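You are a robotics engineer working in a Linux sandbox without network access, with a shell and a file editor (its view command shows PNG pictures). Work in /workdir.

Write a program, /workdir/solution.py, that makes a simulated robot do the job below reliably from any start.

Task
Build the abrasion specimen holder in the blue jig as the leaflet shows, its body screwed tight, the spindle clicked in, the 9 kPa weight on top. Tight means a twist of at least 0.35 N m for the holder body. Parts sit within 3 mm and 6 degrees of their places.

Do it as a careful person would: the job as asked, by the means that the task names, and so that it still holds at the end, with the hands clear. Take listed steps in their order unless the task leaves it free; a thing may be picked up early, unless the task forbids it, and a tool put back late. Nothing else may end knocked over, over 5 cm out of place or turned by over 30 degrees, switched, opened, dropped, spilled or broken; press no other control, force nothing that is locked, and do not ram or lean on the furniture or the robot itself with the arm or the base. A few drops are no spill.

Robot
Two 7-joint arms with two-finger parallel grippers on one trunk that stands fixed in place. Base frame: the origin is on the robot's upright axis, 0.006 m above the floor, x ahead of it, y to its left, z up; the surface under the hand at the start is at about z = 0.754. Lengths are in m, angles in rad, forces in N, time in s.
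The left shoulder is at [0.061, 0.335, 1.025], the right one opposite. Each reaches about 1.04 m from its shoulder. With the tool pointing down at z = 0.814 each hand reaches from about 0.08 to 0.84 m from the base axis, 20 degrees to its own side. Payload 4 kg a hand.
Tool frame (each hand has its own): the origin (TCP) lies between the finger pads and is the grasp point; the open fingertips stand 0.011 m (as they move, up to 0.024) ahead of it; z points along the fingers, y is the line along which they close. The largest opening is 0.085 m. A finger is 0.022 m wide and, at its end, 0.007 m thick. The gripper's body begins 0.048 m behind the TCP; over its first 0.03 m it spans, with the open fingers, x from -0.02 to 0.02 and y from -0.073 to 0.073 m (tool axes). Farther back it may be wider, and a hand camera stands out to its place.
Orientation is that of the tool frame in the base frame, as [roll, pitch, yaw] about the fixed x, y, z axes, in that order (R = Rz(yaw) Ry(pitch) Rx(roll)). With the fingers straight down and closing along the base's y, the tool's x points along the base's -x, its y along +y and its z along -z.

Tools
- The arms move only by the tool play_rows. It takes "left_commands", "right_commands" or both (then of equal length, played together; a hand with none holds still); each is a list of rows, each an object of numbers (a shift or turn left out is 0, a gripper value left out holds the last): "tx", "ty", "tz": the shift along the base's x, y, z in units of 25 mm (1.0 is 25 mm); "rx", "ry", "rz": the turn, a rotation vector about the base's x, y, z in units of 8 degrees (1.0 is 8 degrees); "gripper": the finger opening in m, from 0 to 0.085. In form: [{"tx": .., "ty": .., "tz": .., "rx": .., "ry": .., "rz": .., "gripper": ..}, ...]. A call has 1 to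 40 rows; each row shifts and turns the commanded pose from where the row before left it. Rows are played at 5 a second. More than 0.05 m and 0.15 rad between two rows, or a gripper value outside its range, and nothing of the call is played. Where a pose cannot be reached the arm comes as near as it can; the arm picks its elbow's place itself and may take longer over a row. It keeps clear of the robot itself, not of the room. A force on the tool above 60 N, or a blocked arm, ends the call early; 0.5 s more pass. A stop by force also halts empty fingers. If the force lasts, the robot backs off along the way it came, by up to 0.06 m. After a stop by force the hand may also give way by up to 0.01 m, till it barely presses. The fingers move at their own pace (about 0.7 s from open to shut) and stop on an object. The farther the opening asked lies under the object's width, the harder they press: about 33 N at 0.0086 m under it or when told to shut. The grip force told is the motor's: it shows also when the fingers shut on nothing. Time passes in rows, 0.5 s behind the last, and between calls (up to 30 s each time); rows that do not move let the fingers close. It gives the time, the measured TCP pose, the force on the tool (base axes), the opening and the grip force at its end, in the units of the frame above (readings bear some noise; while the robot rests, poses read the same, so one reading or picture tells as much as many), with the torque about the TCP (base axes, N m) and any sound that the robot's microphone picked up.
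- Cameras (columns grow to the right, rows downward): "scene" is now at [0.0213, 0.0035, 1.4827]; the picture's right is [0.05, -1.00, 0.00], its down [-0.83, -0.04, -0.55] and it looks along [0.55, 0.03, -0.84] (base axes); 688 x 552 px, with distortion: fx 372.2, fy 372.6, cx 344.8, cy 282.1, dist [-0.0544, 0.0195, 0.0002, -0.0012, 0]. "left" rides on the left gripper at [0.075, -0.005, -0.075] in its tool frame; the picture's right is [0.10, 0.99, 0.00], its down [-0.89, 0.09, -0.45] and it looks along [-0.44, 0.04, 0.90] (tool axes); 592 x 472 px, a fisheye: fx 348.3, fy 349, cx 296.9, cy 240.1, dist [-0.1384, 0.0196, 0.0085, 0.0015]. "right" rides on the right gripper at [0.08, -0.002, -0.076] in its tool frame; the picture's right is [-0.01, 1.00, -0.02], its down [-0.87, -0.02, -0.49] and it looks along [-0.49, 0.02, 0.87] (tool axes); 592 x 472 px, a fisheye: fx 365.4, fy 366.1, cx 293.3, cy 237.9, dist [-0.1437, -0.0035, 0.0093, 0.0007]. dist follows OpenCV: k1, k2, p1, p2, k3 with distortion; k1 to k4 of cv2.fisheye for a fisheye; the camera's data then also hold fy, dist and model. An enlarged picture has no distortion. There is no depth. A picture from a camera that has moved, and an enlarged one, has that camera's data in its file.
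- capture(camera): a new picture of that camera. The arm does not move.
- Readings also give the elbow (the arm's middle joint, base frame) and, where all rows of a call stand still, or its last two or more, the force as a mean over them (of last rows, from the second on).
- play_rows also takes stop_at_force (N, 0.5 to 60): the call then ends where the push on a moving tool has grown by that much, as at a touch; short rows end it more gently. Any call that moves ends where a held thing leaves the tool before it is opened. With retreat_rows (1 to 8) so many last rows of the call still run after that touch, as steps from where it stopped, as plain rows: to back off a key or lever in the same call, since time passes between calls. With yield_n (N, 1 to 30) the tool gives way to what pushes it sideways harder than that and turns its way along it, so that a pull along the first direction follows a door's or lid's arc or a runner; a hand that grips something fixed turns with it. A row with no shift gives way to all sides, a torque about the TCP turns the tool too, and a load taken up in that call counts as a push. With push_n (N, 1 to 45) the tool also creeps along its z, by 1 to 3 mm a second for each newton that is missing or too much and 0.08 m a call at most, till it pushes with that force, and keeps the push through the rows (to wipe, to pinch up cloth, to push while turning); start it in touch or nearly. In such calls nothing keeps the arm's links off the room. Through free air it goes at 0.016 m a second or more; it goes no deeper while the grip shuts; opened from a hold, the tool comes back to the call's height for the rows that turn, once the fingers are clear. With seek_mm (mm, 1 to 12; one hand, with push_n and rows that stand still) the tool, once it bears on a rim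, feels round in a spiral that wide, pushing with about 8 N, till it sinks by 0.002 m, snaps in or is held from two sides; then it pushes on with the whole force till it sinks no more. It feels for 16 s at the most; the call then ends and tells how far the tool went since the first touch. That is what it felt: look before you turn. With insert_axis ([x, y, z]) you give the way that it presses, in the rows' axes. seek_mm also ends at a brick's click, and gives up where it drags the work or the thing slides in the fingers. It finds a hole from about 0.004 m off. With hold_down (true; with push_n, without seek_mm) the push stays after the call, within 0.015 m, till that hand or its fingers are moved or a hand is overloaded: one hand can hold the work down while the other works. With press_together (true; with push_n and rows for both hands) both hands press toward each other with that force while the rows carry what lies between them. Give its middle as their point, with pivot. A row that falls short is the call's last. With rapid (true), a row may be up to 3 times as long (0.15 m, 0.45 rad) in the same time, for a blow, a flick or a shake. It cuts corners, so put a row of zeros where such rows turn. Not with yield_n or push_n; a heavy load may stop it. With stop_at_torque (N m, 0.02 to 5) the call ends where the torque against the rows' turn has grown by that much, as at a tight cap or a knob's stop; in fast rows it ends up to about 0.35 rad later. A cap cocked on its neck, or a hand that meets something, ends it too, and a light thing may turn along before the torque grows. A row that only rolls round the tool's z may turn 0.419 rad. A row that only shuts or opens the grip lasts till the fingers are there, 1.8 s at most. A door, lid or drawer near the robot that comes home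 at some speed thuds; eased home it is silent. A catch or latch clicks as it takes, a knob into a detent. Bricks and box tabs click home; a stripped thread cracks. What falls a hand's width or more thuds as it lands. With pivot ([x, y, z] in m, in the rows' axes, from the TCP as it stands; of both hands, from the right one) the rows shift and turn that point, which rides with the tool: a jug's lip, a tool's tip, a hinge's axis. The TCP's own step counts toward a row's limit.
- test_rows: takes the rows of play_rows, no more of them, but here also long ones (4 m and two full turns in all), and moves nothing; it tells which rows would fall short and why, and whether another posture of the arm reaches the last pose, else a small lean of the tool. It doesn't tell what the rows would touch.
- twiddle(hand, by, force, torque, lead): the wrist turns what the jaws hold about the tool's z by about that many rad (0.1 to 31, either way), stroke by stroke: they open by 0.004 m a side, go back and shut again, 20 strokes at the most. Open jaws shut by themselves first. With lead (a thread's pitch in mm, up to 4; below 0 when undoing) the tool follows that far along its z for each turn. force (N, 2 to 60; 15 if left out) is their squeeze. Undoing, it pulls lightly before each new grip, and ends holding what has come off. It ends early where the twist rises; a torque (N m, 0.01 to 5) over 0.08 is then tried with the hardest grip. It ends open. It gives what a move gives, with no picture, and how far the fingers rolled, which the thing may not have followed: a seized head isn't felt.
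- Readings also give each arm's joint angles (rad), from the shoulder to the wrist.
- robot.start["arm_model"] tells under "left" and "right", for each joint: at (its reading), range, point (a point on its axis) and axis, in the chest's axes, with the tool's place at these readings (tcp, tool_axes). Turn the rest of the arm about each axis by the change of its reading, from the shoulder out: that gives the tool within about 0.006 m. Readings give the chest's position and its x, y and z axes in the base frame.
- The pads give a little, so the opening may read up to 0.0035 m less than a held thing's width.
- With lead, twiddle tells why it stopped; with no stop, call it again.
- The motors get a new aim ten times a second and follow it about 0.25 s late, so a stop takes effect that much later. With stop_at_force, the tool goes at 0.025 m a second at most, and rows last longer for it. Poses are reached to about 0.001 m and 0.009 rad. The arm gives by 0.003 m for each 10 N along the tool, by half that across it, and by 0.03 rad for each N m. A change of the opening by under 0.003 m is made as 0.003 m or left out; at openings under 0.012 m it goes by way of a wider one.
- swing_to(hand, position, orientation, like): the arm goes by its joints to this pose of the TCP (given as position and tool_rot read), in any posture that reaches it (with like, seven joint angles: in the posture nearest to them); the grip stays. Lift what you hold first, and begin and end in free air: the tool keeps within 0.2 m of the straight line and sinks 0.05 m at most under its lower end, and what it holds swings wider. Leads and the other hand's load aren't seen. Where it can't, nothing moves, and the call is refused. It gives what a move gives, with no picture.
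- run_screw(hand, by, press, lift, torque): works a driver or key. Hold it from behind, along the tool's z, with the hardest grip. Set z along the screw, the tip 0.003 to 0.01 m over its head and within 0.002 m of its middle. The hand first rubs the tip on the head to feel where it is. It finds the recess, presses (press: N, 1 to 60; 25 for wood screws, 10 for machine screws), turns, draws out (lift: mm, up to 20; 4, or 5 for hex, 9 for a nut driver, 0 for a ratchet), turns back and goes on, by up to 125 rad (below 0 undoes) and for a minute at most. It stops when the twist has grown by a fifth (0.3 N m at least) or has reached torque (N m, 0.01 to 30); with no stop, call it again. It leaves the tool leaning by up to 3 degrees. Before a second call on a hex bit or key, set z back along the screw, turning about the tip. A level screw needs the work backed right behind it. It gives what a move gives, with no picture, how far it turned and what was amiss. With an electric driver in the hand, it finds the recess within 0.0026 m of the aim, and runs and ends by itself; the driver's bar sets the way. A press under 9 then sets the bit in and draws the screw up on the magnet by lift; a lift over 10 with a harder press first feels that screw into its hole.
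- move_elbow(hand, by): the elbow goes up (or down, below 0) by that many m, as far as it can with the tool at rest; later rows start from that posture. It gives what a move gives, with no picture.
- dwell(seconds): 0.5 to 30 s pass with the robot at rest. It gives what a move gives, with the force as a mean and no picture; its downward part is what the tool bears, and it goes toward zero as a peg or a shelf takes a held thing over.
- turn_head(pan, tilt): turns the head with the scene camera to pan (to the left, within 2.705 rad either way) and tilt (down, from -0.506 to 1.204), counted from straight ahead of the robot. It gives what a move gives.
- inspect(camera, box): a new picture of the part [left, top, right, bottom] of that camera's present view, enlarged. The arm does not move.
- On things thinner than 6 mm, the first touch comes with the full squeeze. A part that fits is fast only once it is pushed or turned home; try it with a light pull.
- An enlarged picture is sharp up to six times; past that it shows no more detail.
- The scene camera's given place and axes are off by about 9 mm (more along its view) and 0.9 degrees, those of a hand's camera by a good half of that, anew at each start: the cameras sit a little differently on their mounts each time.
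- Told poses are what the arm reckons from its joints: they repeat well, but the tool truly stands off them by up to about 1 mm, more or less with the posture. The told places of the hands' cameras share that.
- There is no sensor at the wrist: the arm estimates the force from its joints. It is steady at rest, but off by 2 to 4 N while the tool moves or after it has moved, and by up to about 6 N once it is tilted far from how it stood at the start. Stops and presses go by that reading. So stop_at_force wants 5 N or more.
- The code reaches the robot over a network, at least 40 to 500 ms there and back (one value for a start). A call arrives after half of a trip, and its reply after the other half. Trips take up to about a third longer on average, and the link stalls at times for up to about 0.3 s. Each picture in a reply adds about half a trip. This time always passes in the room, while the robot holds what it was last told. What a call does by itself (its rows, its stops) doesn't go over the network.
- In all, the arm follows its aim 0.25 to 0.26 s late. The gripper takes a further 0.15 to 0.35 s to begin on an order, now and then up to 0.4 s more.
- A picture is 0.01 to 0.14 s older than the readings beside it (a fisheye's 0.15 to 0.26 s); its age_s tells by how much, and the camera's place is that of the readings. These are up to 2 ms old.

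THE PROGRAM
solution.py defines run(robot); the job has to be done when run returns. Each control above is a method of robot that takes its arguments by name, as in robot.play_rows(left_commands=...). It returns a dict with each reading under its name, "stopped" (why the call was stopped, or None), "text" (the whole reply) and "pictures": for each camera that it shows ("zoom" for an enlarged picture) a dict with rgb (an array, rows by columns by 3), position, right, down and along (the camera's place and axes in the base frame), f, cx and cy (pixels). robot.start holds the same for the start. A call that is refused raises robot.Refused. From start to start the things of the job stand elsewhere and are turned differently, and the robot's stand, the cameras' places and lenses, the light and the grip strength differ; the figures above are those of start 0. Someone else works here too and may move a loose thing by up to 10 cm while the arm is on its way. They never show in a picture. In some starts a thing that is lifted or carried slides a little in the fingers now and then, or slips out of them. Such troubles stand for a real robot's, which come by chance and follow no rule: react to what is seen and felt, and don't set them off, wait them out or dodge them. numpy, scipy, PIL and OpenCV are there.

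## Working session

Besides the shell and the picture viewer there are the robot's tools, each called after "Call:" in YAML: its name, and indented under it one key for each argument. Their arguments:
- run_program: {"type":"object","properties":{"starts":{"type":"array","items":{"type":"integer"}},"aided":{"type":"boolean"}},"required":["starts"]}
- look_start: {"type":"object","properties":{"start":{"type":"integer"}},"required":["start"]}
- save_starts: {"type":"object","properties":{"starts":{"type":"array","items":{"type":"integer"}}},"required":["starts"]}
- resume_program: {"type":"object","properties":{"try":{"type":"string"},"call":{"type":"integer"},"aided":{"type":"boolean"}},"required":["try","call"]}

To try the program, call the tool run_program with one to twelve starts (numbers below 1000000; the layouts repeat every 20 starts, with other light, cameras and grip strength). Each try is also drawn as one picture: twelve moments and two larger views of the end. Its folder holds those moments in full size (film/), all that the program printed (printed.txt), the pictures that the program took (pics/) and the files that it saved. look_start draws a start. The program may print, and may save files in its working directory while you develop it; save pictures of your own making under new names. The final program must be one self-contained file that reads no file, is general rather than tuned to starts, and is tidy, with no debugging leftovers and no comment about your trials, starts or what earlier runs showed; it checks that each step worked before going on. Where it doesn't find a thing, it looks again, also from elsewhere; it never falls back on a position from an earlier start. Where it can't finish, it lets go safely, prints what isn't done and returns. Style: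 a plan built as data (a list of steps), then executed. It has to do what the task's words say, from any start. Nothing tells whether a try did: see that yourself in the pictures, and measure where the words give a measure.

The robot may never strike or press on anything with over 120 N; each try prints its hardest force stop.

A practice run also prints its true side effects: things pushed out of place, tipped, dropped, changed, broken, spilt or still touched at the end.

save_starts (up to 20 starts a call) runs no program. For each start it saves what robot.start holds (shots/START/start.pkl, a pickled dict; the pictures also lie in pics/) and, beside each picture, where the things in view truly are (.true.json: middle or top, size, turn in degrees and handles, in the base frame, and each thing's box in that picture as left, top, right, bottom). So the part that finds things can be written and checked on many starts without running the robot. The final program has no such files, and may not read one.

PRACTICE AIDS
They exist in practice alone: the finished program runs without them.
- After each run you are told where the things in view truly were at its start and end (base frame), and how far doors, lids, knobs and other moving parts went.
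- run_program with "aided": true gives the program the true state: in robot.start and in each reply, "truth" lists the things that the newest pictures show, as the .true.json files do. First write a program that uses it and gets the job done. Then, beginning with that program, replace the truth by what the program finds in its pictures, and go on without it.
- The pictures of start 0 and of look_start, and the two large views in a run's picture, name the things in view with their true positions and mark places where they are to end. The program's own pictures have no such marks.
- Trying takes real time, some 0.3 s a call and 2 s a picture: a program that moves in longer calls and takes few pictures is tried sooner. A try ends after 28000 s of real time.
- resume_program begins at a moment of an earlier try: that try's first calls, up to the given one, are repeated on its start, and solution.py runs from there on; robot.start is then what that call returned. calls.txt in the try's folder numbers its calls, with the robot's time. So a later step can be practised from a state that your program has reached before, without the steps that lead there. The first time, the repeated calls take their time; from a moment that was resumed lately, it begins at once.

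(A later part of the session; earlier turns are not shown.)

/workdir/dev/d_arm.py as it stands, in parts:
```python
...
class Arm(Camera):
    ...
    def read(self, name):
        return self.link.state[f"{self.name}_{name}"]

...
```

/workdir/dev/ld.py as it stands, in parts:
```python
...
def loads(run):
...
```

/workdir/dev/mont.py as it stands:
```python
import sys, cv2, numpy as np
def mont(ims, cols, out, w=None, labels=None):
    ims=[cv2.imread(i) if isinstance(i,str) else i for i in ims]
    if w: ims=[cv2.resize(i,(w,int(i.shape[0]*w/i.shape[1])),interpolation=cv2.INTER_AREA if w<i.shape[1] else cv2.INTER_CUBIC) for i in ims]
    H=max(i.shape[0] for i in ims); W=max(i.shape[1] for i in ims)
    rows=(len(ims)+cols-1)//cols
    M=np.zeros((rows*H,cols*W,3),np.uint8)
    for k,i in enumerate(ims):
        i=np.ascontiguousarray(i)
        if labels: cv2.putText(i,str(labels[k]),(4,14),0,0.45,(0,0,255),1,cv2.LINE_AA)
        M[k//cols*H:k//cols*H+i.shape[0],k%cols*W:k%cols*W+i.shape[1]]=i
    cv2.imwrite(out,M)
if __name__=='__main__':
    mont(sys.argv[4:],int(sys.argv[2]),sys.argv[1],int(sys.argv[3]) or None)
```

```bash
cd /workdir && cat dev/f_steps.py
```

```text
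# ---------------------------------------------------------------- getting ready

# wrist roll, height over the jig and shift to the side of each view that calibrates a hand's camera
CALIBRATION_VIEWS = ((2.4, 0.2, 0.08), (2.4, 0.2, -0.08), (2.4, 0.1, 0.0), (0.9, 0.13, 0.0),
                     (-0.9, 0.13, 0.0), (-2.4, 0.2, 0.06), (-2.4, 0.1, 0.0))


def find_jig(bench, _):
    for rough in spot_jig(bench.stand_back())[:4]:
        views = [camera.look_at(rough, 0.04) for camera in bench.cameras]
        jig = best(jig_in(view, rough) for view in views)
        if jig.proven:
            bench.jig = replace(jig, foot=rough.foot)
            for view in views:
                align(view, bench.jig)
            return
    bench.vantage = next(bench.vantages)
    raise Setback("the jig is nowhere to be seen")


def calibrate(bench, arm):
    """Fit the hand camera's mount and the jig to views from all round, and take the jig's height by touch."""
    jig, views = bench.jig, []
    for roll, height, aside in CALIBRATION_VIEWS:
        axes = tool_axes(bearing(jig.foot - arm.shoulder) + arm.side * roll)
        pose = Tool(jig.foot + UP * height + axes @ [0.7 * abs(aside), aside, 0], axes)
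        bench.travel(arm, arm.within_reach(bench.cleared(arm.within_reach(pose))))
        views.append(arm.look_at(jig, 0.025))
    arm.mount[:] = 0
    jig = fit(jig, views, leeway(aside=20, up=20, yaw=0.1, wide=0.1, tall=0.06), mount_leeway=MOUNT_LEEWAY,
              reaches=(20, 14, 10, 7, 5, 3.5, 2.5, 1.6, 1.0, 0.7, 0.5, 0.5))
    if not jig.proven:
        raise Setback(f"the {arm.name} camera's views of the jig do not agree")
    touch = min((Tool(jig.foot + UP * tip_lead(0.02), tool_axes(heading), 0.02) for heading in HEADINGS),
                key=lambda pose: bench.awkwardness(arm, pose) + 0.02 * abs(arm.roll(pose) - arm.roll(arm.tool)))
    bench.travel(arm, touch.raised(0.025))
    if not arm.go(touch.raised(-0.02), pace=1.2 * MM, stop_at_force=7):
        raise Setback("the floor of the jig's pocket was not felt")
    error = arm.tool.position[2] - touch.position[2]
    arm.mount[:3] += UP * error @ views[-1].camera()[1]
    return jig.raised(error)


def calibrate_hands(bench, _):
    for arm in sorted(bench.arms, key=lambda a: apart(a.shoulder, bench.jig.foot)):
        if arm not in bench.offsets and arm.spare_reach(Tool(bench.jig.foot + UP * 0.12, tool_axes(0))) > 0:
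            bench.survey()
            jig = calibrate(bench, arm)
            if not bench.offsets:
                bench.jig = replace(jig, tall=1.0)
                bench.stand_back()
                for camera in bench.cameras:
                    if camera is not arm:
                        align(camera.look_at(jig, 0.04), jig)
            bench.offsets[arm] = jig.foot - bench.jig.foot


def take_stock(bench, _):
    """Find all parts now, so that the hands keep clear of them; one that is missed is sought again in its turn."""
    bench.survey()
    for part in dict.fromkeys(step.part for step in PLAN if step.part):
        try:
            bench.find(part)
        except Setback as setback:
            print(f"Taking stock: {setback}.")


# ---------------------------------------------------------------- handling parts

def fetch(bench, part):
    """Find the part and lift it; returns the arm that holds it."""
    bench.survey()
    guess = bench.find(part)
    arm, heading, lean = bench.choose_grasp(part, guess)
    thing = bench.measure(arm, part, guess, bench.grasp_pose(part, guess, heading, lean))
    grasp = bench.grasp_pose(part, thing, heading, lean)
    arm.move(grasp.raised(thing.hull()[:, 2].max() + 0.008 - grasp.hull()[:, 2].min()), pace=0.015)
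    arm.move(grasp, pace=0.005, stop_at_force=10)
    arm.settle(grasp)
    width = part.width * thing.wide * MM
    for beyond in (3.2, 0.0, -3.1) if part.soft else (-10.0,):
        arm.grip(width + beyond * MM)
    arm.held = arm.tool.holding(thing)
    if not feels_held(arm, part):
        raise Setback(f"the fingers did not close on the {part.shape.name}")
    arm.move(arm.tool.raised(0.02), pace=0.004)
    return arm


def feels_held(arm, part):
    return arm.held is not None and abs(arm.tool.opening - part.width * arm.held.wide * MM) < 4.5 * MM


def see_in_hand(bench, arm, part):
    """Look how the part sits between the fingers now; returns whether it has slid."""
    expected, built = arm.load, bench.built(arm)
    view = arm.look_at(expected, 0.02)
    stiff = 0.0 if part.soft else 1.0
    seen = fit(expected, [view], leeway(aside=1, up=0.3 * stiff, tilt=0.005 * stiff, yaw=0.02), built)
    tipped = [expected.turned(arm.tool.axes[:, 1] * angle * stiff, arm.tool.position).raised(rise * stiff)
              for angle in np.linspace(-0.24, 0.24, 9) for rise in np.linspace(-0.009, 0.006, 6)]
    slid = best(slide(thing, view, 0.012, built) for thing in tipped[:1 if part.soft else None])
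    slid = fit(slid, [view], leeway(aside=2, up=2 * stiff, tilt=0.04 * stiff, yaw=0.05), built)
    if slid.match > seen.match + 0.05:
        seen = slid
    if seen.match < 0.8 * part.shape.proof:
        raise Setback(f"the {part.shape.name} is not seen between the fingers")
    arm.held = arm.tool.holding(seen)
    return np.linalg.norm(seen.foot - expected.foot) > 2 * MM


def line_up(bench, arm, part):
    """Bring the held part just over its place; returns the pose in which it would be seated."""
    seat, summit = bench.seat(part, arm), bench.summit(arm)
    yaws = seat.yaw + HEADINGS[::6 if part.shape.slabs[0].sides else 1]

    def cost(yaw):
        pose = arm.tool.putting(arm.held, seat.foot, yaw)
        return bench.awkwardness(arm, pose) + 0.02 * abs(arm.roll(pose) - arm.roll(arm.tool))

    yaw = min(yaws, key=cost)
    for _ in range(4):
        bench.travel(arm, arm.tool.putting(arm.held, summit + UP * 0.02, yaw))
        if not see_in_hand(bench, arm, part):
            break
    hover = arm.tool.putting(arm.held, summit + UP * 0.004, yaw)
    if part.soft:
        hover = hover.raised(summit[2] + 1.2 * MM - hover.hull()[:, 2].min())
    arm.move(hover, pace=0.005)
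    arm.settle(hover, arm.held.foot)
    return arm.tool.putting(arm.held, seat.foot, yaw)


def lower(bench, arm, part):
    """Lower the held part till it rests, feeling round for the way in where it stops short."""
    for _ in range(3):
        seated = line_up(bench, arm, part)

        def is_down():
            return arm.tool.position[2] < seated.position[2] + part.slack * MM

        arm.go(seated.raised(-0.004), pace=1.6 * MM, stop_at_force=7)
        if not is_down():
            arm.rest(2, push_n=10, seek_mm=3, insert_axis=[0, 0, -1])
        if is_down():
            return
        arm.move(arm.tool.raised(0.02), pace=0.005)
    raise Setback(f"the {part.shape.name} does not go down into its place")


def release(arm, part):
    arm.grip(part.width * arm.held.wide * MM + (0 if part.soft else 0.014))
    arm.held = None
    arm.move(arm.tool.raised(0.05), pace=0.015)


def set_in(bench, part):
    arm = fetch(bench, part)
    lower(bench, arm, part)
    release(arm, part)


def lay_in(bench, part):
    """The fingers do not fit into the ring beside a disc, so they let it go right over the rim."""
    arm = fetch(bench, part)
    line_up(bench, arm, part)
    release(arm, part)


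def click_in(bench, part):
    arm = fetch(bench, part)
    bench.link.sounds.clear()
    lower(bench, arm, part)
    for push in (15, 30, 45):
        if not bench.link.sounds:
            arm.rest(5, push_n=push, insert_axis=[0, 0, -1])
    arm.rest(3)
    release(arm, part)


def free_sector(bench, arm, part):
    """The pose from which the hand can turn the part farthest clockwise, that angle, and what speaks against it."""
    thing = bench.seat(part, arm)
    poses = [bench.grasp_pose(part, thing, bearing(thing.foot - arm.shoulder) + roll) for roll in np.arange(-2.6, 2.65, 0.1)]
    costs = ndimage.maximum_filter1d([bench.awkwardness(arm, pose) for pose in poses], 11, mode="constant", cval=np.inf)
    runs, _ = ndimage.label(costs <= costs.min() + 0.08)
    longest = np.flatnonzero(runs == np.bincount(runs, runs > 0).argmax())
    return poses[min(longest[-1] + 5, len(poses) - 1)], 0.1 * (len(longest) + 9), costs.min()


def screw_tight(bench, part):
    arm, start, sweep, _ = min(((arm, *free_sector(bench, arm, part)) for arm in bench.offsets),
                               key=lambda o: o[3] - 0.1 * o[2] + apart(o[0].tool.position, bench.jig.foot))
    for other in bench.arms:
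        if other is not arm:
            bench.park(other)
    bench.travel(arm, start.raised(0.055))
    arm.move(start, pace=0.005, stop_at_force=10)
    arm.settle(start)
    width = part.width * bench.jig.wide * MM

    def stroke(angle, pace, torque):
        """Grip, turn clockwise, let go and turn back; returns whether the twist rose to the torque."""
        arm.grip(width - 0.01)
        resisted, turned = arm.spin(-angle, pace, stop_at_torque=torque)
        arm.grip(width + 0.008)
        arm.spin(turned, 0.41)
        return resisted

    for _ in range(int(45 / sweep)):
        if stroke(sweep, 0.35, 0.5):
            stroke(1.0, 0.04, 0.75)
            bench.tight = stroke(0.5, 0.04, 0.55)
        if bench.tight:
            break
    arm.move(arm.tool.raised(0.06), pace=0.015)


def let_go(bench, part):
    """Set down what a hand still holds, on a free piece of the table, and open the hands."""
    for arm in bench.arms:
        if feels_held(arm, part):
            spot = bench.clutter.free_spot(arm.tool.position)
            pose = min((arm.tool.putting(arm.held, spot, yaw) for yaw in HEADINGS), key=lambda p: bench.awkwardness(arm, p))
            bench.travel(arm, pose.raised(0.03))
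            arm.go(pose.raised(-0.01), pace=2 * MM, stop_at_force=7)
        arm.held = None
        arm.grip(max(arm.tool.opening + 0.012, 0.03))


# ---------------------------------------------------------------- checks

def sits_in_place(bench, part):
    arm = bench.hand_over_jig()
    seat = bench.seat(part, arm)
    view = arm.look_at(seat, 0.02)
    others = [thing for thing in bench.built(arm) if thing.shape is not part.shape]
    seen = fit(seat, [view], leeway(aside=1, up=1, tilt=0.02, yaw=0.03), others)
    coloured = view.sample(view.mask(part.shape.colour), seen.skin()).mean() > 0.35
    return seen.proven and coloured and np.linalg.norm(seen.middle - seat.middle) < 3 * MM and seen.tilt < 0.09


def lies_in_ring(bench, part):
    """Whether the disc's colour covers the floor of the ring, but not its rim."""
    arm = bench.hand_over_jig()
    seat, ring = bench.seat(part, arm), bench.in_jig(RING, 0, arm)
    view = arm.look_at(ring, 0.02)
    floor = seat.to_base(np.vstack([radius * circle(24) for radius in (5, 11, 16)]) + UP * part.shape.height)
    floor = floor[in_sight(view, floor, [ring])]
    rim = ring.to_base(22 * circle(48) + UP * RING.height)
    mask = view.mask(part.shape.colour)
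    return view.sample(mask, floor).mean() > 0.9 and view.sample(mask, rim).mean() < 0.08


def is_clicked_in(bench, part):
    return bool(bench.link.sounds) and sits_in_place(bench, part)


# ---------------------------------------------------------------- the plan

@dataclass(frozen=True)
class Step:
    says: str
    do: Callable
    check: Callable
    part: Part = None


DISC_PERCHES = (24, 0, 10, 12)

PLAN = [
    Step("find the jig", find_jig, lambda bench, _: bench.jig is not None),
    Step("calibrate the hands on the jig", calibrate_hands, lambda bench, _: bool(bench.offsets)),
    Step("take stock of the parts", take_stock, lambda bench, _: bool(bench.places)),
    Step("seat the clamp ring in the jig", set_in, sits_in_place,
         Part(RING, width=45, grip=8.5, base=JIG, seat=0)),
    Step("lay the cloth specimen in the ring", lay_in, lies_in_ring,
         Part(CLOTH, width=38, grip=-3, base=RING, seat=2.7, perches=DISC_PERCHES, soft=True)),
    Step("lay the foam disc on the cloth", lay_in, lies_in_ring,
         Part(FOAM, width=38, grip=-3, base=CLOTH, seat=1.5, perches=DISC_PERCHES, soft=True)),
    Step("set the brass insert on the foam", set_in, sits_in_place,
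         Part(INSERT, width=14, grip=13, base=FOAM, seat=3)),
    Step("set the holder body on the ring", set_in, sits_in_place,
         Part(BODY, width=56, grip=3, base=RING, seat=14.4)),
    Step("screw the holder body tight", screw_tight, lambda bench, part: bench.tight and sits_in_place(bench, part),
         Part(BODY, width=56, grip=2, base=RING, seat=10.2)),
    Step("click the spindle into the body", click_in, is_clicked_in,
         Part(SPINDLE, width=8, grip=70, base=BODY, seat=26.6, slack=4, perches=(15, 12, 17, 0))),
    Step("put the 9 kPa weight on the spindle", set_in, sits_in_place,
         Part(WEIGHT, width=56, grip=4, base=SPINDLE, seat=68.5, slack=4, rival=THICK_WEIGHT)),
]


def carry_out(step, bench):
    """Try a step until its check holds; returns whether it does."""
    for _ in range(5):
        try:
            try:
                step.do(bench, step.part)
            except Setback as setback:
                print(f"While trying to {step.says}: {setback}.")
                let_go(bench, step.part)
                if bench.jig:
                    bench.survey()
            if step.check(bench, step.part):
                if step.part:
                    bench.stack[step.part.shape] = bench.seat(step.part).foot[2] - bench.jig.foot[2]
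                    bench.clutter.account_for(bench.built())
                return True
        except Setback as setback:
            print(f"While checking on the step to {step.says}: {setback}.")
    return False


def run(robot):
    bench = Bench(robot)
    left_over = list(itertools.dropwhile(lambda step: carry_out(step, bench), PLAN))
    try:
        for arm in bench.arms:
            bench.park(arm)
    except Setback as setback:
        print(f"While clearing the hands: {setback}.")
    print("Not done: " + "; ".join(step.says for step in left_over) + "." if left_over else "The holder is built.")
```

Call:
run_program:
  starts: [28]
  aided: true

```text
start 28: the program ran to its end; ended at 477 s after 316 calls; force stops 0; side effects: none; picture: runs/015_start28/film.png
truly, at the start (base frame, m): clamp ring middle [0.503, -0.249, 0.801], turned 51.0 degrees; cloth specimen middle [0.481, 0.074, 0.816], turned -133.0 degrees; foam disc middle [0.524, 0.12, 0.817], turned -133.0 degrees; brass insert middle [0.275, -0.328, 0.805], turned -91.0 degrees; thin loading weight middle [0.385, -0.227, 0.802], turned 133.0 degrees; holder body middle [0.34, 0.044, 0.811], turned 18.0 degrees; holder spindle middle [0.448, 0.038, 0.857], turned -133.0 degrees; lab bottle middle [0.438, -0.436, 0.866], turned 33.0 degrees; disc stand middle [0.489, 0.082, 0.807], turned -133.0 degrees; thick loading weight middle [0.355, -0.356, 0.807], turned -132.0 degrees; label middle [0.52, 0.395, 0.87], turned -99.0 degrees; label feeder middle [0.564, 0.388, 0.831], turned -99.0 degrees; leaflet middle [0.762, -0.114, 0.93], turned -109.0 degrees
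truly, at the end (base frame, m): clamp ring middle [0.47, -0.125, 0.81], turned 81.0 degrees; cloth specimen middle [0.353, -0.12, 0.793], turned 142.0 degrees; foam disc middle [0.524, 0.12, 0.817], turned -133.0 degrees; brass insert middle [0.275, -0.328, 0.805], turned -91.0 degrees; thin loading weight middle [0.385, -0.227, 0.802], turned 133.0 degrees; holder body middle [0.34, 0.044, 0.811], turned 18.0 degrees; holder spindle middle [0.448, 0.038, 0.857], turned -133.0 degrees; lab bottle middle [0.438, -0.436, 0.866], turned 33.0 degrees; label middle [0.52, 0.395, 0.87], turned -99.0 degrees; thick loading weight middle [0.355, -0.356, 0.807], turned -132.0 degrees; label feeder middle [0.564, 0.388, 0.831], turned -99.0 degrees; blue mailer right front ear middle [0.449, 0.618, 0.794], turned to -0.0 degrees (shut 90.0, open 0.0); blue mailer right inner wall middle [0.558, 0.582, 0.794], turned to 0.0 degrees (shut 90.0, open 0.0); blue mailer right wall top middle [0.544, 0.613, 0.794], turned to 0.0 degrees (shut 90.0, open 0.0); blue mailer right outer wall middle [0.53, 0.644, 0.794], turned to -0.0 degrees (shut 90.0, open 0.0); blue mailer front wall middle [0.399, 0.725, 0.794], turned to 0.0 degrees (shut 90.0, open 0.0)
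truly, parts that move: blue mailer right front ear turns from 90 (shut) to 0 (open) degrees: -0 at the start, -0 to -0 on the way, -0 at the end; blue mailer right inner wall turns from 90 (shut) to 0 (open) degrees: 0 at the start, 0 to 0 on the way, 0 at the end; blue mailer right wall top turns from 90 (shut) to 0 (open) degrees: 0 at the start, 0 to 0 on the way, 0 at the end; blue mailer right outer wall turns from 90 (shut) to 0 (open) degrees: -0 at the start, -0 to -0 on the way, -0 at the end; blue mailer front wall turns from 90 (shut) to 0 (open) degrees: 0 at the start, 0 to 0 on the way, 0 at the end
While trying to lay the cloth specimen in the ring: the fingers did not close on the cloth specimen.
While trying to lay the cloth specimen in the ring: the cloth specimen is not seen between the fingers.
While trying to lay the cloth specimen in the ring: the cloth specimen is not seen between the fingers.
While trying to lay the cloth specimen in the ring: the cloth specimen is not seen between the fingers.
While trying to lay the cloth specimen in the ring: the cloth specimen is not seen between the fingers.
Not done: lay the cloth specimen in the ring; lay the foam disc on the cloth; set the brass insert on the foam; set the holder body on the ring; screw the holder body tight; click the spindle into the body; put the 9 kPa weight on the spindle.
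```

```bash
cd /workdir && cat runs/015_start28/dbg.txt | cut -c1-230
```

```text
[0 t0 c0] == find the jig
[12 t26 c2] check True None
[12 t26 c2] == calibrate the hands on the jig
[37 t61 c3]   call {'stop_at_force': 7} ['stopped in row 25 (right hand): force']
[37 t61 c3] calib right jig m0.81 at [ 470.2 -124.7  801.6] tilt 0.0 w0.977 t1.086 yaw 1.411 mount [-1.19 -3.54 -1.34  2.74  1.6   4.46]
[66 t104 c5]   call {'stop_at_force': 7} ['stopped in row 24 (left hand): force']
[66 t104 c5] calib left jig m0.84 at [ 470.9 -124.8  801.7] tilt 0.0 w0.981 t1.072 yaw 1.408 mount [-3.65 -0.8  -2.84 -0.42 -1.03  5.43]
[66 t104 c5] check True None
[66 t104 c5] == take stock of the parts
[79 t116 c7] confirm scene g0.59 clamp ring m0.78 at [ 502.7 -248.9  791.6] tilt 0.0 w0.987 t0.965 err [-0.3  0.1 -1.1] ttilt 0 h0.017
[80 t116 c7] confirm scene g0.53 clamp ring m0.79 at [ 502.5 -248.9  791.6] tilt 0.0 w0.990 t0.972 err [-0.5  0.1 -1. ] ttilt 0 h0.017
[81 t116 c7] confirm scene g0.48 clamp ring m0.41 at [488.5  74.5 791.6] tilt 0.0 w0.968 t0.979 err [-14.5 323.5  -1. ] ttilt 0 h0.017
[82 t116 c8] confirm scene g0.97 cloth specimen m0.93 at [481.7  73.4 815.2] tilt 0.0 w0.970 t0.968 err [ 0.7 -0.6 -0.1] ttilt 0 h0.001
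[83 t116 c8] confirm scene g0.95 foam disc m0.97 at [524.4 118.5 815.2] tilt 0.0 w0.971 t0.965 err [ 0.4 -1.5 -0.4] ttilt 0 h0.003
[84 t116 c9] confirm scene g0.73 brass insert m0.87 at [ 275.8 -325.7  791.8] tilt 0.0 w0.984 t0.940 err [ 0.8  2.3 -1.1] ttilt 0 h0.025
[85 t116 c10] confirm scene g0.79 holder body m0.89 at [341.3  44.3 792.1] tilt 0.0 w0.978 t0.946 err [ 1.3  0.3 -0.5] ttilt 0 h0.038
[86 t116 c10] confirm scene g0.89 holder body m0.89 at [341.2  44.3 792.1] tilt 0.0 w0.978 t0.947 err [ 1.2  0.3 -0.5] ttilt 0 h0.038
[87 t116 c12] confirm scene g0.66 spindle m0.76 at [450.9  38.4 806.3] tilt 0.0 w0.975 t0.942 err [ 2.9  0.4 -3.6] ttilt 0 h0.097
[88 t116 c13] confirm scene g0.85 9 kPa weight m0.90 at [ 384.4 -224.9  792.1] tilt 0.0 w0.976 t0.972 err [-0.6  2.1  0.3] ttilt 0 h0.02
[88 t116 c13] check True None
[88 t116 c13] == seat the clamp ring in the jig
[92 t116 c14] confirm scene g0.79 clamp ring m0.78 at [ 502.5 -248.9  791.6] tilt 0.0 w0.991 t0.972 err [-0.5  0.1 -1. ] ttilt 0 h0.017
[92 t116 c14] grasp right hd 0.87 lean 0.00 awk 0.11
[97 t136 c15] locate clamp ring m0.76 at [ 502.8 -249.5  791.9] tilt 0.5 w0.981 t0.962 err [-0.3 -0.5 -0.7] ttilt 0 h0.017
[97 t136 c15] measure clamp ring m0.76 at [ 502.7 -249.4  792. ] tilt 0.2 w0.982 t0.959 err [-0.3 -0.4 -0.7] ttilt 0 h0.017
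[108 t151 c16] inhand False clamp ring m0.75 at [ 469.9 -124.3  827.9] tilt 0.3 w0.982 t0.959 err [-0.1 -0.3  0.2] ttilt 0 h0.017 held [-0.1   0.08 30.14] near 0.75 wide 0.76
[113 t158 c16]   call {'stop_at_force': 7} ['stopped in row 10 (right hand): force']
[113 t158 c16] lowered [ 0.03 -0.28  0.21] [-2.7, 1.7, 0.8]
[113 t158 c16] release [-2.7, 1.7, 0.8] 0.0452
[116 t162 c16] check True clamp ring m0.70 at [ 470.3 -124.4  802.3] tilt 0.2 w0.977 t0.956 err [0.3 0.6 0.6] ttilt 0 h0.017 off [0.1  0.32 0.74]
[116 t162 c16] == lay the cloth specimen in the ring
[123 t171 c16] confirm scene g0.93 cloth specimen m0.93 at [481.6  73.2 815.2] tilt 0.0 w0.970 t0.967 err [ 0.6 -0.8 -0.1] ttilt 0 h0.001
[123 t171 c16] grasp right hd 1.22 lean 0.00 awk 0.07
[129 t183 c17] locate cloth specimen m0.86 at [481.3  74.2 815.4] tilt 0.5 w0.975 t0.954 err [0.3 0.1 0.1] ttilt 0 h0.001
[129 t183 c17] measure cloth specimen m0.85 at [481.3  73.9 815. ] tilt 0.0 w0.975 t0.954 err [ 0.3 -0.1 -0.3] ttilt 0 h0.001
[135 t191 c17] SETBACK the fingers did not close on the cloth specimen ['lay_in', 'fetch']
[146 t210 c17] check False ([0.482, 0.073, 0.816], 0, [0.815, 0.817], 146)
[153 t217 c17] confirm scene g0.85 cloth specimen m0.92 at [482.6  72.  815. ] tilt 0.0 w0.970 t0.953 err [ 0.6 -1.  -0.3] ttilt 0 h0.001
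[153 t217 c17] grasp right hd 1.22 lean 0.00 awk 0.07
[159 t229 c18] locate cloth specimen m0.91 at [482.1  72.6 814.7] tilt 0.5 w0.978 t0.956 err [ 0.1 -0.4 -0.6] ttilt 0 h0.001
[159 t229 c18] measure cloth specimen m0.89 at [482.2  72.6 814.8] tilt 0.0 w0.975 t0.954 err [ 0.2 -0.4 -0.5] ttilt 0 h0.001
[171 t245 c18] SETBACK the cloth specimen is not seen between the fingers ['lay_in', 'line_up', 'see_in_hand']
[175 t254 c18]   call {'stop_at_force': 7} ['stopped in row 18 (right hand): force']
[185 t270 c18] check False ([0.352, -0.119, 0.793], 0, [0.792, 0.794], 185)
[192 t277 c18] confirm scene g0.89 cloth specimen m0.33 at [482.8  72.7 814.8] tilt 0.0 w0.975 t0.953 err [130.8 191.7  22.5] ttilt 0 h0.001
[199 t277 c19] confirm scene g0.98 cloth specimen m0.87 at [ 341.7 -114.3  814.9] tilt 0.0 w0.940 t0.942 err [-10.3   4.7  22.6] ttilt 0 h0.001
[199 t277 c19] grasp right hd 2.27 lean 0.00 awk 0.04
[204 t290 c20] locate cloth specimen m0.77 at [ 352.5 -119.1  791.4] tilt 0.8 w0.970 t0.948 err [ 0.5 -0.1 -0.9] ttilt 0 h0.001
[204 t290 c20] measure cloth specimen m0.76 at [ 352.4 -118.8  791.9] tilt 0.0 w0.965 t0.940 err [ 0.4  0.2 -0.4] ttilt 0 h0.001
[218 t306 c20] SETBACK the cloth specimen is not seen between the fingers ['lay_in', 'line_up', 'see_in_hand']
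[223 t319 c20]   call {'stop_at_force': 7} ['stopped in row 21 (right hand): force']
[233 t338 c20] check False ([0.353, -0.119, 0.793], 0, [0.792, 0.794], 233)
[240 t346 c20] confirm scene g0.76 cloth specimen m0.90 at [ 353.1 -118.   791.9] tilt 0.0 w0.965 t0.932 err [ 0.1  1.  -0.4] ttilt 0 h0.001
[240 t346 c21] grasp right hd 0.52 lean 0.00 awk 0.17
[246 t356 c21] locate cloth specimen m0.71 at [ 352.6 -118.9  791.1] tilt 0.8 w0.971 t0.945 err [-0.3  0.1 -1.2] ttilt 0 h0.001
[246 t356 c21] measure cloth specimen m0.83 at [ 352.8 -118.9  791.8] tilt 0.1 w0.966 t0.938 err [-0.2  0.1 -0.5] ttilt 0 h0.001
[260 t373 c21] SETBACK the cloth specimen is not seen between the fingers ['lay_in', 'line_up', 'see_in_hand']
[265 t388 c21]   call {'stop_at_force': 7} ['stopped in row 21 (right hand): force']
[275 t407 c22] check False ([0.353, -0.12, 0.793], 0, [0.792, 0.794], 275)
[282 t414 c22] confirm scene g0.83 cloth specimen m0.90 at [ 353.4 -118.8  791.8] tilt 0.1 w0.965 t0.928 err [ 0.4  1.2 -0.5] ttilt 0 h0.001
[282 t414 c22] grasp right hd 1.92 lean 0.00 awk 0.17
[288 t426 c22] locate cloth specimen m0.70 at [ 352.9 -119.6  792. ] tilt 1.7 w0.968 t0.948 err [-0.2  0.4 -0.3] ttilt 0 h0.001
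[288 t426 c22] measure cloth specimen m0.81 at [ 353.  -119.6  792.1] tilt 0.0 w0.966 t0.944 err [ 0.   0.4 -0.2] ttilt 0 h0.001
[299 t440 c22] SETBACK the cloth specimen is not seen between the fingers ['lay_in', 'line_up', 'see_in_hand']
[303 t450 c23]   call {'stop_at_force': 7} ['stopped in row 20 (right hand): force']
[313 t469 c23] check False ([0.353, -0.12, 0.793], 0, [0.792, 0.794], 313)
```

View /workdir/runs/015_start28/film.png

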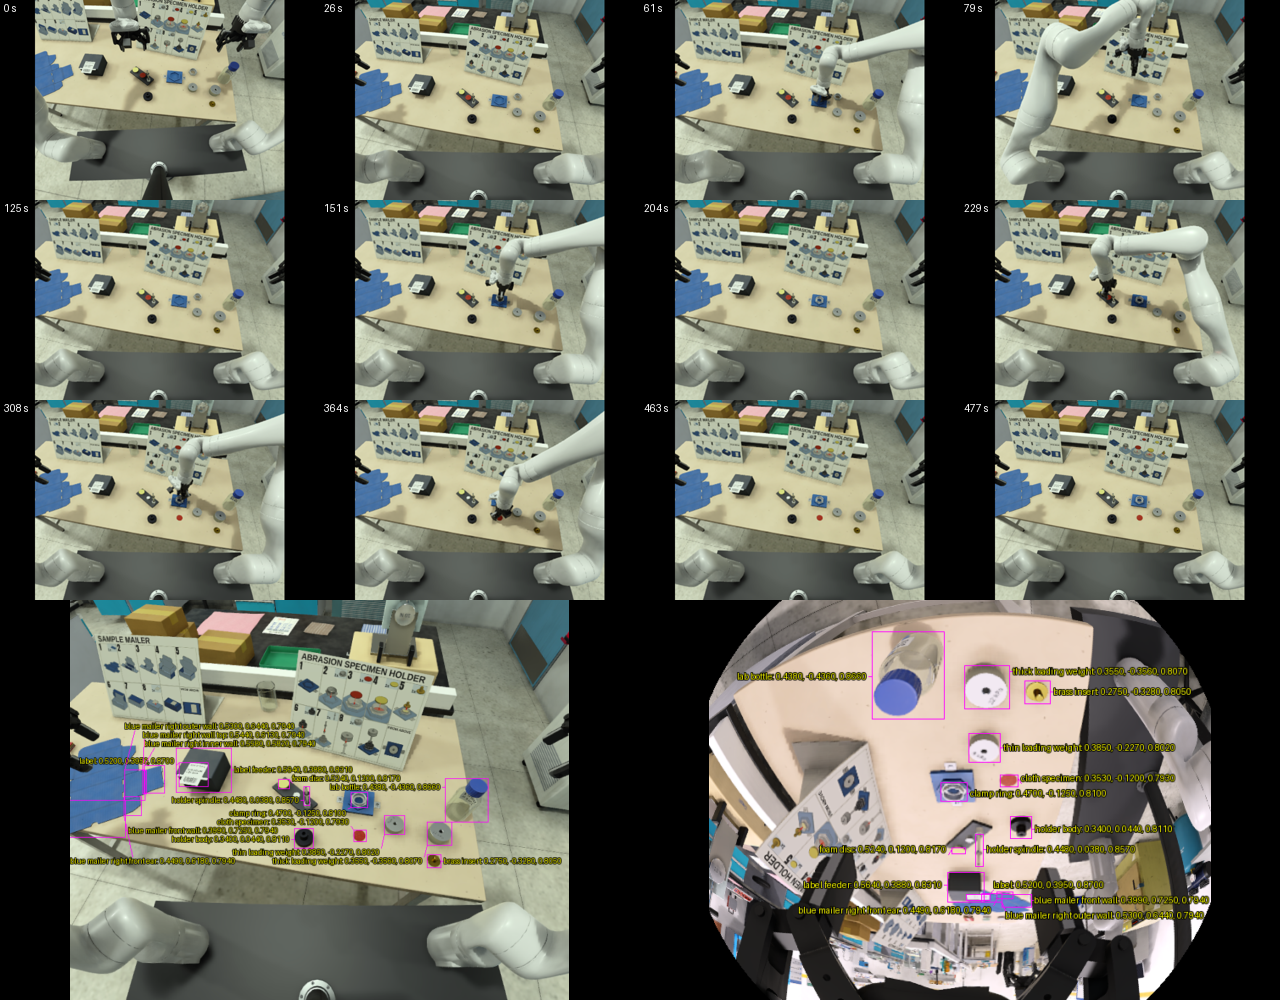

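```bash
cd /workdir; sed -n 128,175p runs/015_start28/calls.txt | cut -c1-260; cat dev/show.py; cat dev/ld.py; python dev/show.py runs/015_start28 3 500 129 159 171 218 260 299
```

```text
128 183.0 s play_rows
129 183.1 s inspect
130 184.7 s play_rows
131 186.2 s play_rows
132 187.2 s play_rows
133 188.5 s play_rows
134 190.0 s play_rows
135 191.4 s play_rows
136 192.8 s play_rows
137 194.1 s play_rows
138 195.8 s play_rows
139 197.8 s play_rows
140 203.7 s play_rows
141 203.8 s capture
142 203.9 s capture
143 204.0 s capture
144 208.3 s play_rows
145 210.1 s play_rows
146 210.1 s inspect
147 211.7 s play_rows
148 213.0 s play_rows
149 217.4 s play_rows
150 217.4 s capture
151 217.5 s capture
152 217.6 s capture
153 217.8 s inspect
154 224.1 s play_rows
155 226.2 s play_rows
156 226.2 s inspect
157 227.8 s play_rows
158 229.0 s play_rows
159 229.0 s inspect
160 230.6 s play_rows
161 232.2 s play_rows
162 233.1 s play_rows
163 234.1 s play_rows
164 235.4 s play_rows
165 236.8 s play_rows
166 237.8 s play_rows
167 239.9 s play_rows
168 241.5 s play_rows
169 243.8 s play_rows
170 245.4 s play_rows
171 245.4 s inspect
172 246.7 s play_rows
173 249.1 s play_rows
174 250.2 s play_rows
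175 254.3 s play_rows
exec(open('/workdir/dev/ld.py').read())
run=sys.argv[1]; ns=[]
for a in sys.argv[4:]:
    ns+=list(range(int(a.split('-')[0]),int(a.split('-')[-1])+1))
L=[e for e in loads(run) if e['n'] in ns and 'pic' in e]
mont([e['pic']['rgb'][...,::-1] for e in L],int(sys.argv[2]),'/workdir/tmp/a.png',int(sys.argv[3]),[e['n'] for e in L])
import pickle, cv2, numpy as np, sys
sys.path.insert(0,'/workdir/dev')
from mont import mont
np.set_printoptions(precision=4,suppress=True,linewidth=200)
def load(run):
    L=pickle.load(open(f'/workdir/runs/{run}/log.pkl','rb'))
    for e in L: e['pic']['rgb']=cv2.imdecode(e['pic']['rgb'],1)
    return L
def draw(view,things,hiders=(),k=1,gamma=1.0):
    im=(255*(view.rgb[...,::-1]/255.)**gamma).astype(np.uint8)
    im=cv2.resize(im,None,fx=k,fy=k,interpolation=cv2.INTER_CUBIC)
    for t in things:
        for p in t.seen_edges(view,hiders)[1]:
            cv2.circle(im,tuple(int(x) for x in np.rint(((p+0.5)*k-0.5)*16)),12,(0,255,0),-1,cv2.LINE_AA,4)
    return im
def truth(s):
    import json
    T={}
    for c in ['scene','right','left']:
        for t in json.load(open(f'/workdir/shots/{s%20}/pics/000_{c}.true.json'))['things']: T[t['name']]=t
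    return T
def analyse(pairs,reach=0.7,hiders=()):
    """per-loop (dr,dz) residuals; pairs of (thing, view)"""
    acc={}
    for t,v in pairs:
        t=fit(t,[v],leeway(aside=0.3),hiders,reaches=(0.7,0.5))
        own,px,ac=t.seen_edges(v,hiders); g=v.pixels_per_metre(t.middle)*MM
        off,w=nearest_edges(v,px,ac,max(reach*g,1.5))
        sh=np.zeros(2)
        for _ in range(5):
            ww=w/(1+((off-ac@sh)/g/0.2)**2); sh=np.linalg.lstsq(ac*ww[:,None],off*ww,rcond=None)[0]
        off=off-ac@sh
        for sl in t.shape.slabs:
            for r,z,sd in sl.loops():
                P=sl.loop_points(r,z,sd)[0]
                m=np.min(np.linalg.norm(own[:,None]-P,axis=-1),axis=1)<1e-6
                o=own[m]
                if not len(o): continue
                jr=np.sum((v.project(t.to_base(o*[1+0.1/r,1+0.1/r,1]))-px[m])*ac[m],-1)*10/g
                jz=np.sum((v.project(t.to_base(o+UP*0.1))-px[m])*ac[m],-1)*10/g
                acc.setdefault((r,z),[]).append(np.c_[jr,jz,off[m]/g,w[m]])
    for k,a in acc.items():
        a=np.vstack(a); x=np.zeros(2)
        for _ in range(8):
            w=a[:,3]/(1+((a[:,2]-a[:,:2]@x)/0.15)**2)
            x=np.linalg.solve(a[:,:2].T*w@a[:,:2]+0.05*np.eye(2),a[:,:2].T@(w*a[:,2]))
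        print('   loop',k,'-> r %.2f z %.2f'%(k[0]+x[0],k[1]+x[1]),'n',len(a),'q %.2f'%w.mean())
def loads(run):
    L=[]
    with open(f'/workdir/runs/{run}/log.pks','rb') as f:
        while True:
            try: e=pickle.load(f)
            except EOFError: break
            if 'pic' in e: e['pic']['rgb']=cv2.imdecode(e['pic']['rgb'],1)
            L.append(e)
    return LTraceback (most recent call last):
  File "/workdir/dev/show.py", line 5, in <module>
    L=[e for e in loads(run) if e['n'] in ns and 'pic' in e]
                  ~~~~~^^^^^
  File "<string>", line 50, in loads
FileNotFoundError: [Errno 2] No such file or directory: '/workdir/runs/runs/015_start28/log.pks'
```

```bash
cd /workdir && python dev/show.py 015_start28 3 500 129 159 171 218 260 299; ls runs/015_start28 runs/015_start28/pics | head -30
```

```text
runs/015_start28:
calls.txt
dbg.txt
film
film.png
log.pks
pics
printed.txt
solution.py

runs/015_start28/pics:
000_left.json
000_left.png
000_right.json
000_right.png
000_scene.json
000_scene.png
010_scene.json
010_scene.png
011_left.json
011_left.png
012_right.json
012_right.png
013_zoom.json
013_zoom.png
014_zoom.json
014_zoom.png
015_zoom.json
015_zoom.png
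016_scene.json
```

View /workdir/tmp/a.png

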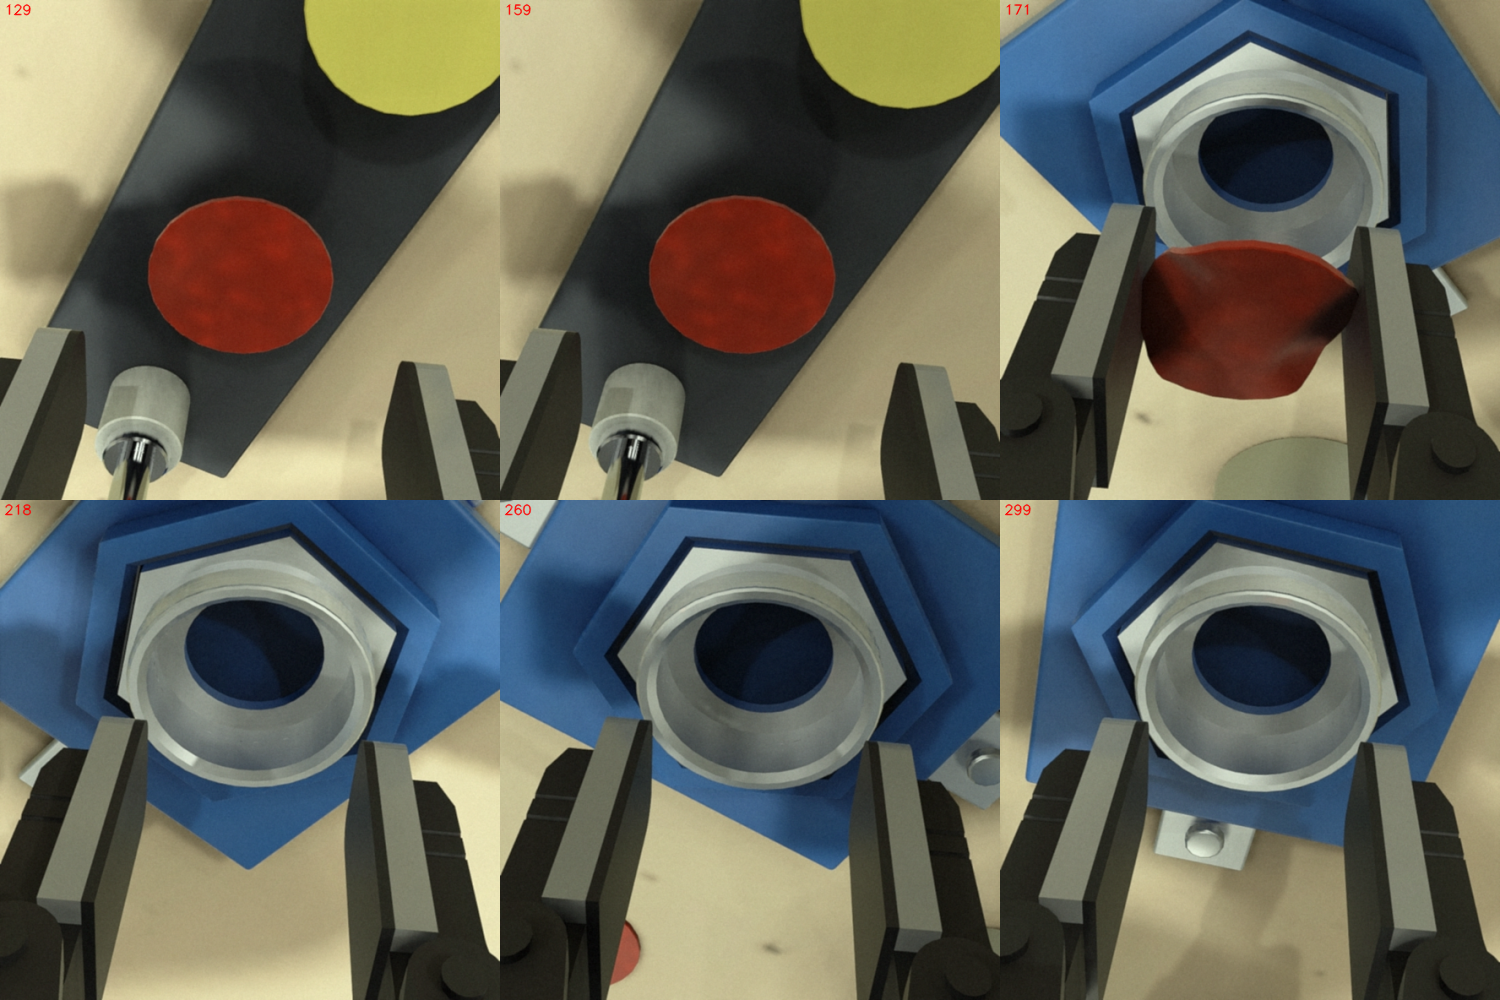

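```bash
cd /workdir && cat dev/env.py; cat > tmp/q.py <<'E'
exec(open('/workdir/dev/ld.py').read())
for e in loads('015_start28'):
    if 'pic' in e and e['cam']=='right' and e['n']>100: print(e['n'],e['state']['right_grip_width'],e['state']['right_grasp_force'],e['state']['right_position'])
E
python tmp/q.py; ls runs/009_start8 runs/008_start8; cat runs/009_start8/dbg.txt | cut -c1-200 | head -70
```

```text
for f in ('ld','a_geo','b_model','c_find','d_arm','e_bench','f_steps'): exec(compile(open(f'/workdir/dev/{f}.py').read(),f,'exec'))
import time,glob
NAMES={'clamp ring':RING,'cloth specimen':CLOTH,'foam disc':FOAM,'brass insert':INSERT,'holder body':BODY,'holder spindle':SPINDLE,'thin loading weight':WEIGHT}
def survey_data(s):
    run=glob.glob(f'/workdir/runs/01[23]_start{s}')[0].split('/')[-1]
    L=loads(run); T=pickle.load(open(f'/workdir/runs/{run}/truth.pkl','rb'))
    M={c:np.zeros(6) for c in('scene','left','right')}
    V=[View(e['pic'],M[e['cam']]) for e in L]
    return V,T,M
def aligned(s):
    V,T,M=survey_data(s); m,j=pickle.load(open('/workdir/tmp/al.pkl','rb'))[s]
    for c in M: M[c][:]=m[c]
    return V,T,Thing(JIG,*j)
def true_thing(T,n,jig):
    t=T[n]; return Thing(NAMES.get(n,WEIGHT),at_height(t['centre'],t['foot_top_z'][0]),turn(UP*np.radians(t['yaw'])),jig.wide,jig.tall)
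108 0.0452 31.9 [0.4698, -0.1242, 0.858]
116 0.0584 0.0 [0.47, -0.1256, 0.8819]
122 0.0584 0.1 [0.3599, -0.4514, 1.1461]
126 0.0515 0.1 [0.4065, 0.1, 0.8876]
129 0.0515 0.0 [0.4819, 0.0726, 0.867]
143 0.0446 0.0 [0.36, -0.4495, 1.1465]
146 0.0851 0.0 [0.4701, -0.1244, 0.9578]
152 0.0851 0.2 [0.3601, -0.4506, 1.1467]
156 0.0512 0.1 [0.5577, 0.0442, 0.8885]
159 0.0512 0.0 [0.4825, 0.0722, 0.8682]
171 0.0333 0.1 [0.4688, -0.1243, 0.8574]
182 0.0452 0.0 [0.3595, -0.451, 1.1462]
185 0.0851 0.0 [0.4695, -0.1251, 0.9577]
191 0.0851 0.0 [0.3602, -0.451, 1.1462]
202 0.0512 0.0 [0.4022, -0.0634, 0.8869]
204 0.0512 0.0 [0.3407, -0.1152, 0.8673]
218 0.0333 0.0 [0.4709, -0.124, 0.8629]
230 0.0452 0.0 [0.3617, -0.4494, 1.1458]
233 0.0851 0.0 [0.4719, -0.1244, 0.9587]
239 0.0851 0.2 [0.3615, -0.4509, 1.1473]
243 0.0512 0.0 [0.3931, -0.188, 0.8638]
246 0.0512 0.1 [0.3536, -0.119, 0.8438]
260 0.0333 0.2 [0.4704, -0.1251, 0.8628]
272 0.0452 0.0 [0.3594, -0.4492, 1.1462]
275 0.0851 0.0 [0.4699, -0.1237, 0.958]
281 0.0851 0.1 [0.3599, -0.4487, 1.1464]
285 0.0512 0.1 [0.2783, -0.1452, 0.8647]
288 0.0512 0.0 [0.3544, -0.1183, 0.8441]
299 0.0333 0.0 [0.4703, -0.1247, 0.8623]
310 0.0452 0.1 [0.3605, -0.449, 1.1465]
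313 0.0851 0.1 [0.4708, -0.1242, 0.9585]
runs/008_start8:
calls.txt
dbg.txt
film
film.png
log.pks
pics
printed.txt
solution.py

runs/009_start8:
calls.txt
dbg.txt
film
film.png
log.pks
pics
printed.txt
solution.py
[4] close cloth specimen [0.4816 0.0741 0.8147] 0.9757167501863638 0.964053410274183
[17]    truth cloth specimen [0.482, 0.074, 0.818] [0.037, 0.037, 0.001] -133.0 6 [0.813, 0.823]
[27]    truth cloth specimen [0.469, -0.125, 0.826] [0.037, 0.037, 0.001] -179.0 7 [0.822, 0.831]
[27] [-0.8, 0.1, -0.6]
[29]    truth cloth specimen [0.47, -0.125, 0.805] [0.037, 0.037, 0.001] -179.0 0 [0.805, 0.806]
[31]    truth cloth specimen [0.47, -0.125, 0.805] [0.037, 0.037, 0.001] -179.0 0 [0.805, 0.806]
[33]    truth cloth specimen [0.47, -0.125, 0.805] [0.037, 0.037, 0.001] -179.0 0 [0.805, 0.806]
[36] close foam disc [0.5241 0.1195 0.8147] 0.9756378284180057 0.9429831941562815
[48]    truth foam disc [0.524, 0.12, 0.824] [0.037, 0.037, 0.003] -133.0 0 [0.82, 0.828]
[57]    truth foam disc [0.47, -0.125, 0.832] [0.037, 0.037, 0.003] -179.0 0 [0.828, 0.836]
[57] [-1.2, 0.8, 0.0]
[59]    truth foam disc [0.471, -0.125, 0.808] [0.037, 0.037, 0.003] -179.0 0 [0.806, 0.809]
[61]    truth foam disc [0.471, -0.125, 0.808] [0.037, 0.037, 0.003] -179.0 0 [0.806, 0.809]
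[63]    truth foam disc [0.471, -0.125, 0.808] [0.037, 0.037, 0.003] -179.0 0 [0.806, 0.809]
[69] measure brass insert [ 0.3548 -0.0463  0.2287] 0.983386778877631 0.9855122416302193 0.6318216360554907
[77] grip 0.0137 32.9 width 0.01239067341385815 [-0.4, -0.1, -0.9]
[78] inhand [ 0.5829  0.0718 37.217 ] [ 0.0174 -0.0029 -0.9998] 0.7244269357973527 0.0137 [-0.4, -0.1, -0.9]
[80] inhand [ 0.2917 -0.1555 37.0338] [ 0.0331  0.0012 -0.9995] 0.743924279710429 0.0137 [-0.3, 1.2, -1.9]
[89] t=209 play_rows {'stop_at_force': 6} STOP ['stopped in row 18 (right hand): force']
[89] insert seat [0.5056 0.1219 0.4178] [-0.3, 1.0, -0.1]
[92]    truth brass insert [0.471, -0.125, 0.821] [0.037, 0.037, 0.025] -91.0 0 [0.809, 0.834]
[92]    truth foam disc [0.47, -0.125, 0.807] [0.037, 0.037, 0.003] -179.0 0 [0.806, 0.809]
[92]    truth cloth specimen [0.469, -0.125, 0.805] [0.037, 0.037, 0.001] -179.0 0 [0.805, 0.806]
[98] measure holder body [ 0.5929  0.095  -0.4907] 0.9795492615257658 0.9743493271501248 0.8307966968416922
[103] grip 0.0548 29.2 width 0.054462938940832574 [-0.7, 0.0, -0.1]
[104] inhand [ 0.1662 -0.1688 24.1493] [ 0.0044 -0.0016 -1.    ] 0.7998459001940356 0.0548 [-0.7, 0.0, -0.1]
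[106] inhand [ 0.2431 -0.2465 24.4637] [ 0.0049 -0.0046 -1.    ] 0.7820012062209238 0.0548 [-1.1, 1.0, -1.0]
[110] t=240 play_rows {'stop_at_force': 6} STOP ['stopped in row 28 (right hand): force']
[110] body seat [-0.1853  0.1385 -2.9237] [-0.9, -0.1, 0.2]
[111]    truth holder body [0.47, -0.125, 0.835] [0.055, 0.053, 0.038] -27.0 0 [0.817, 0.854]
```

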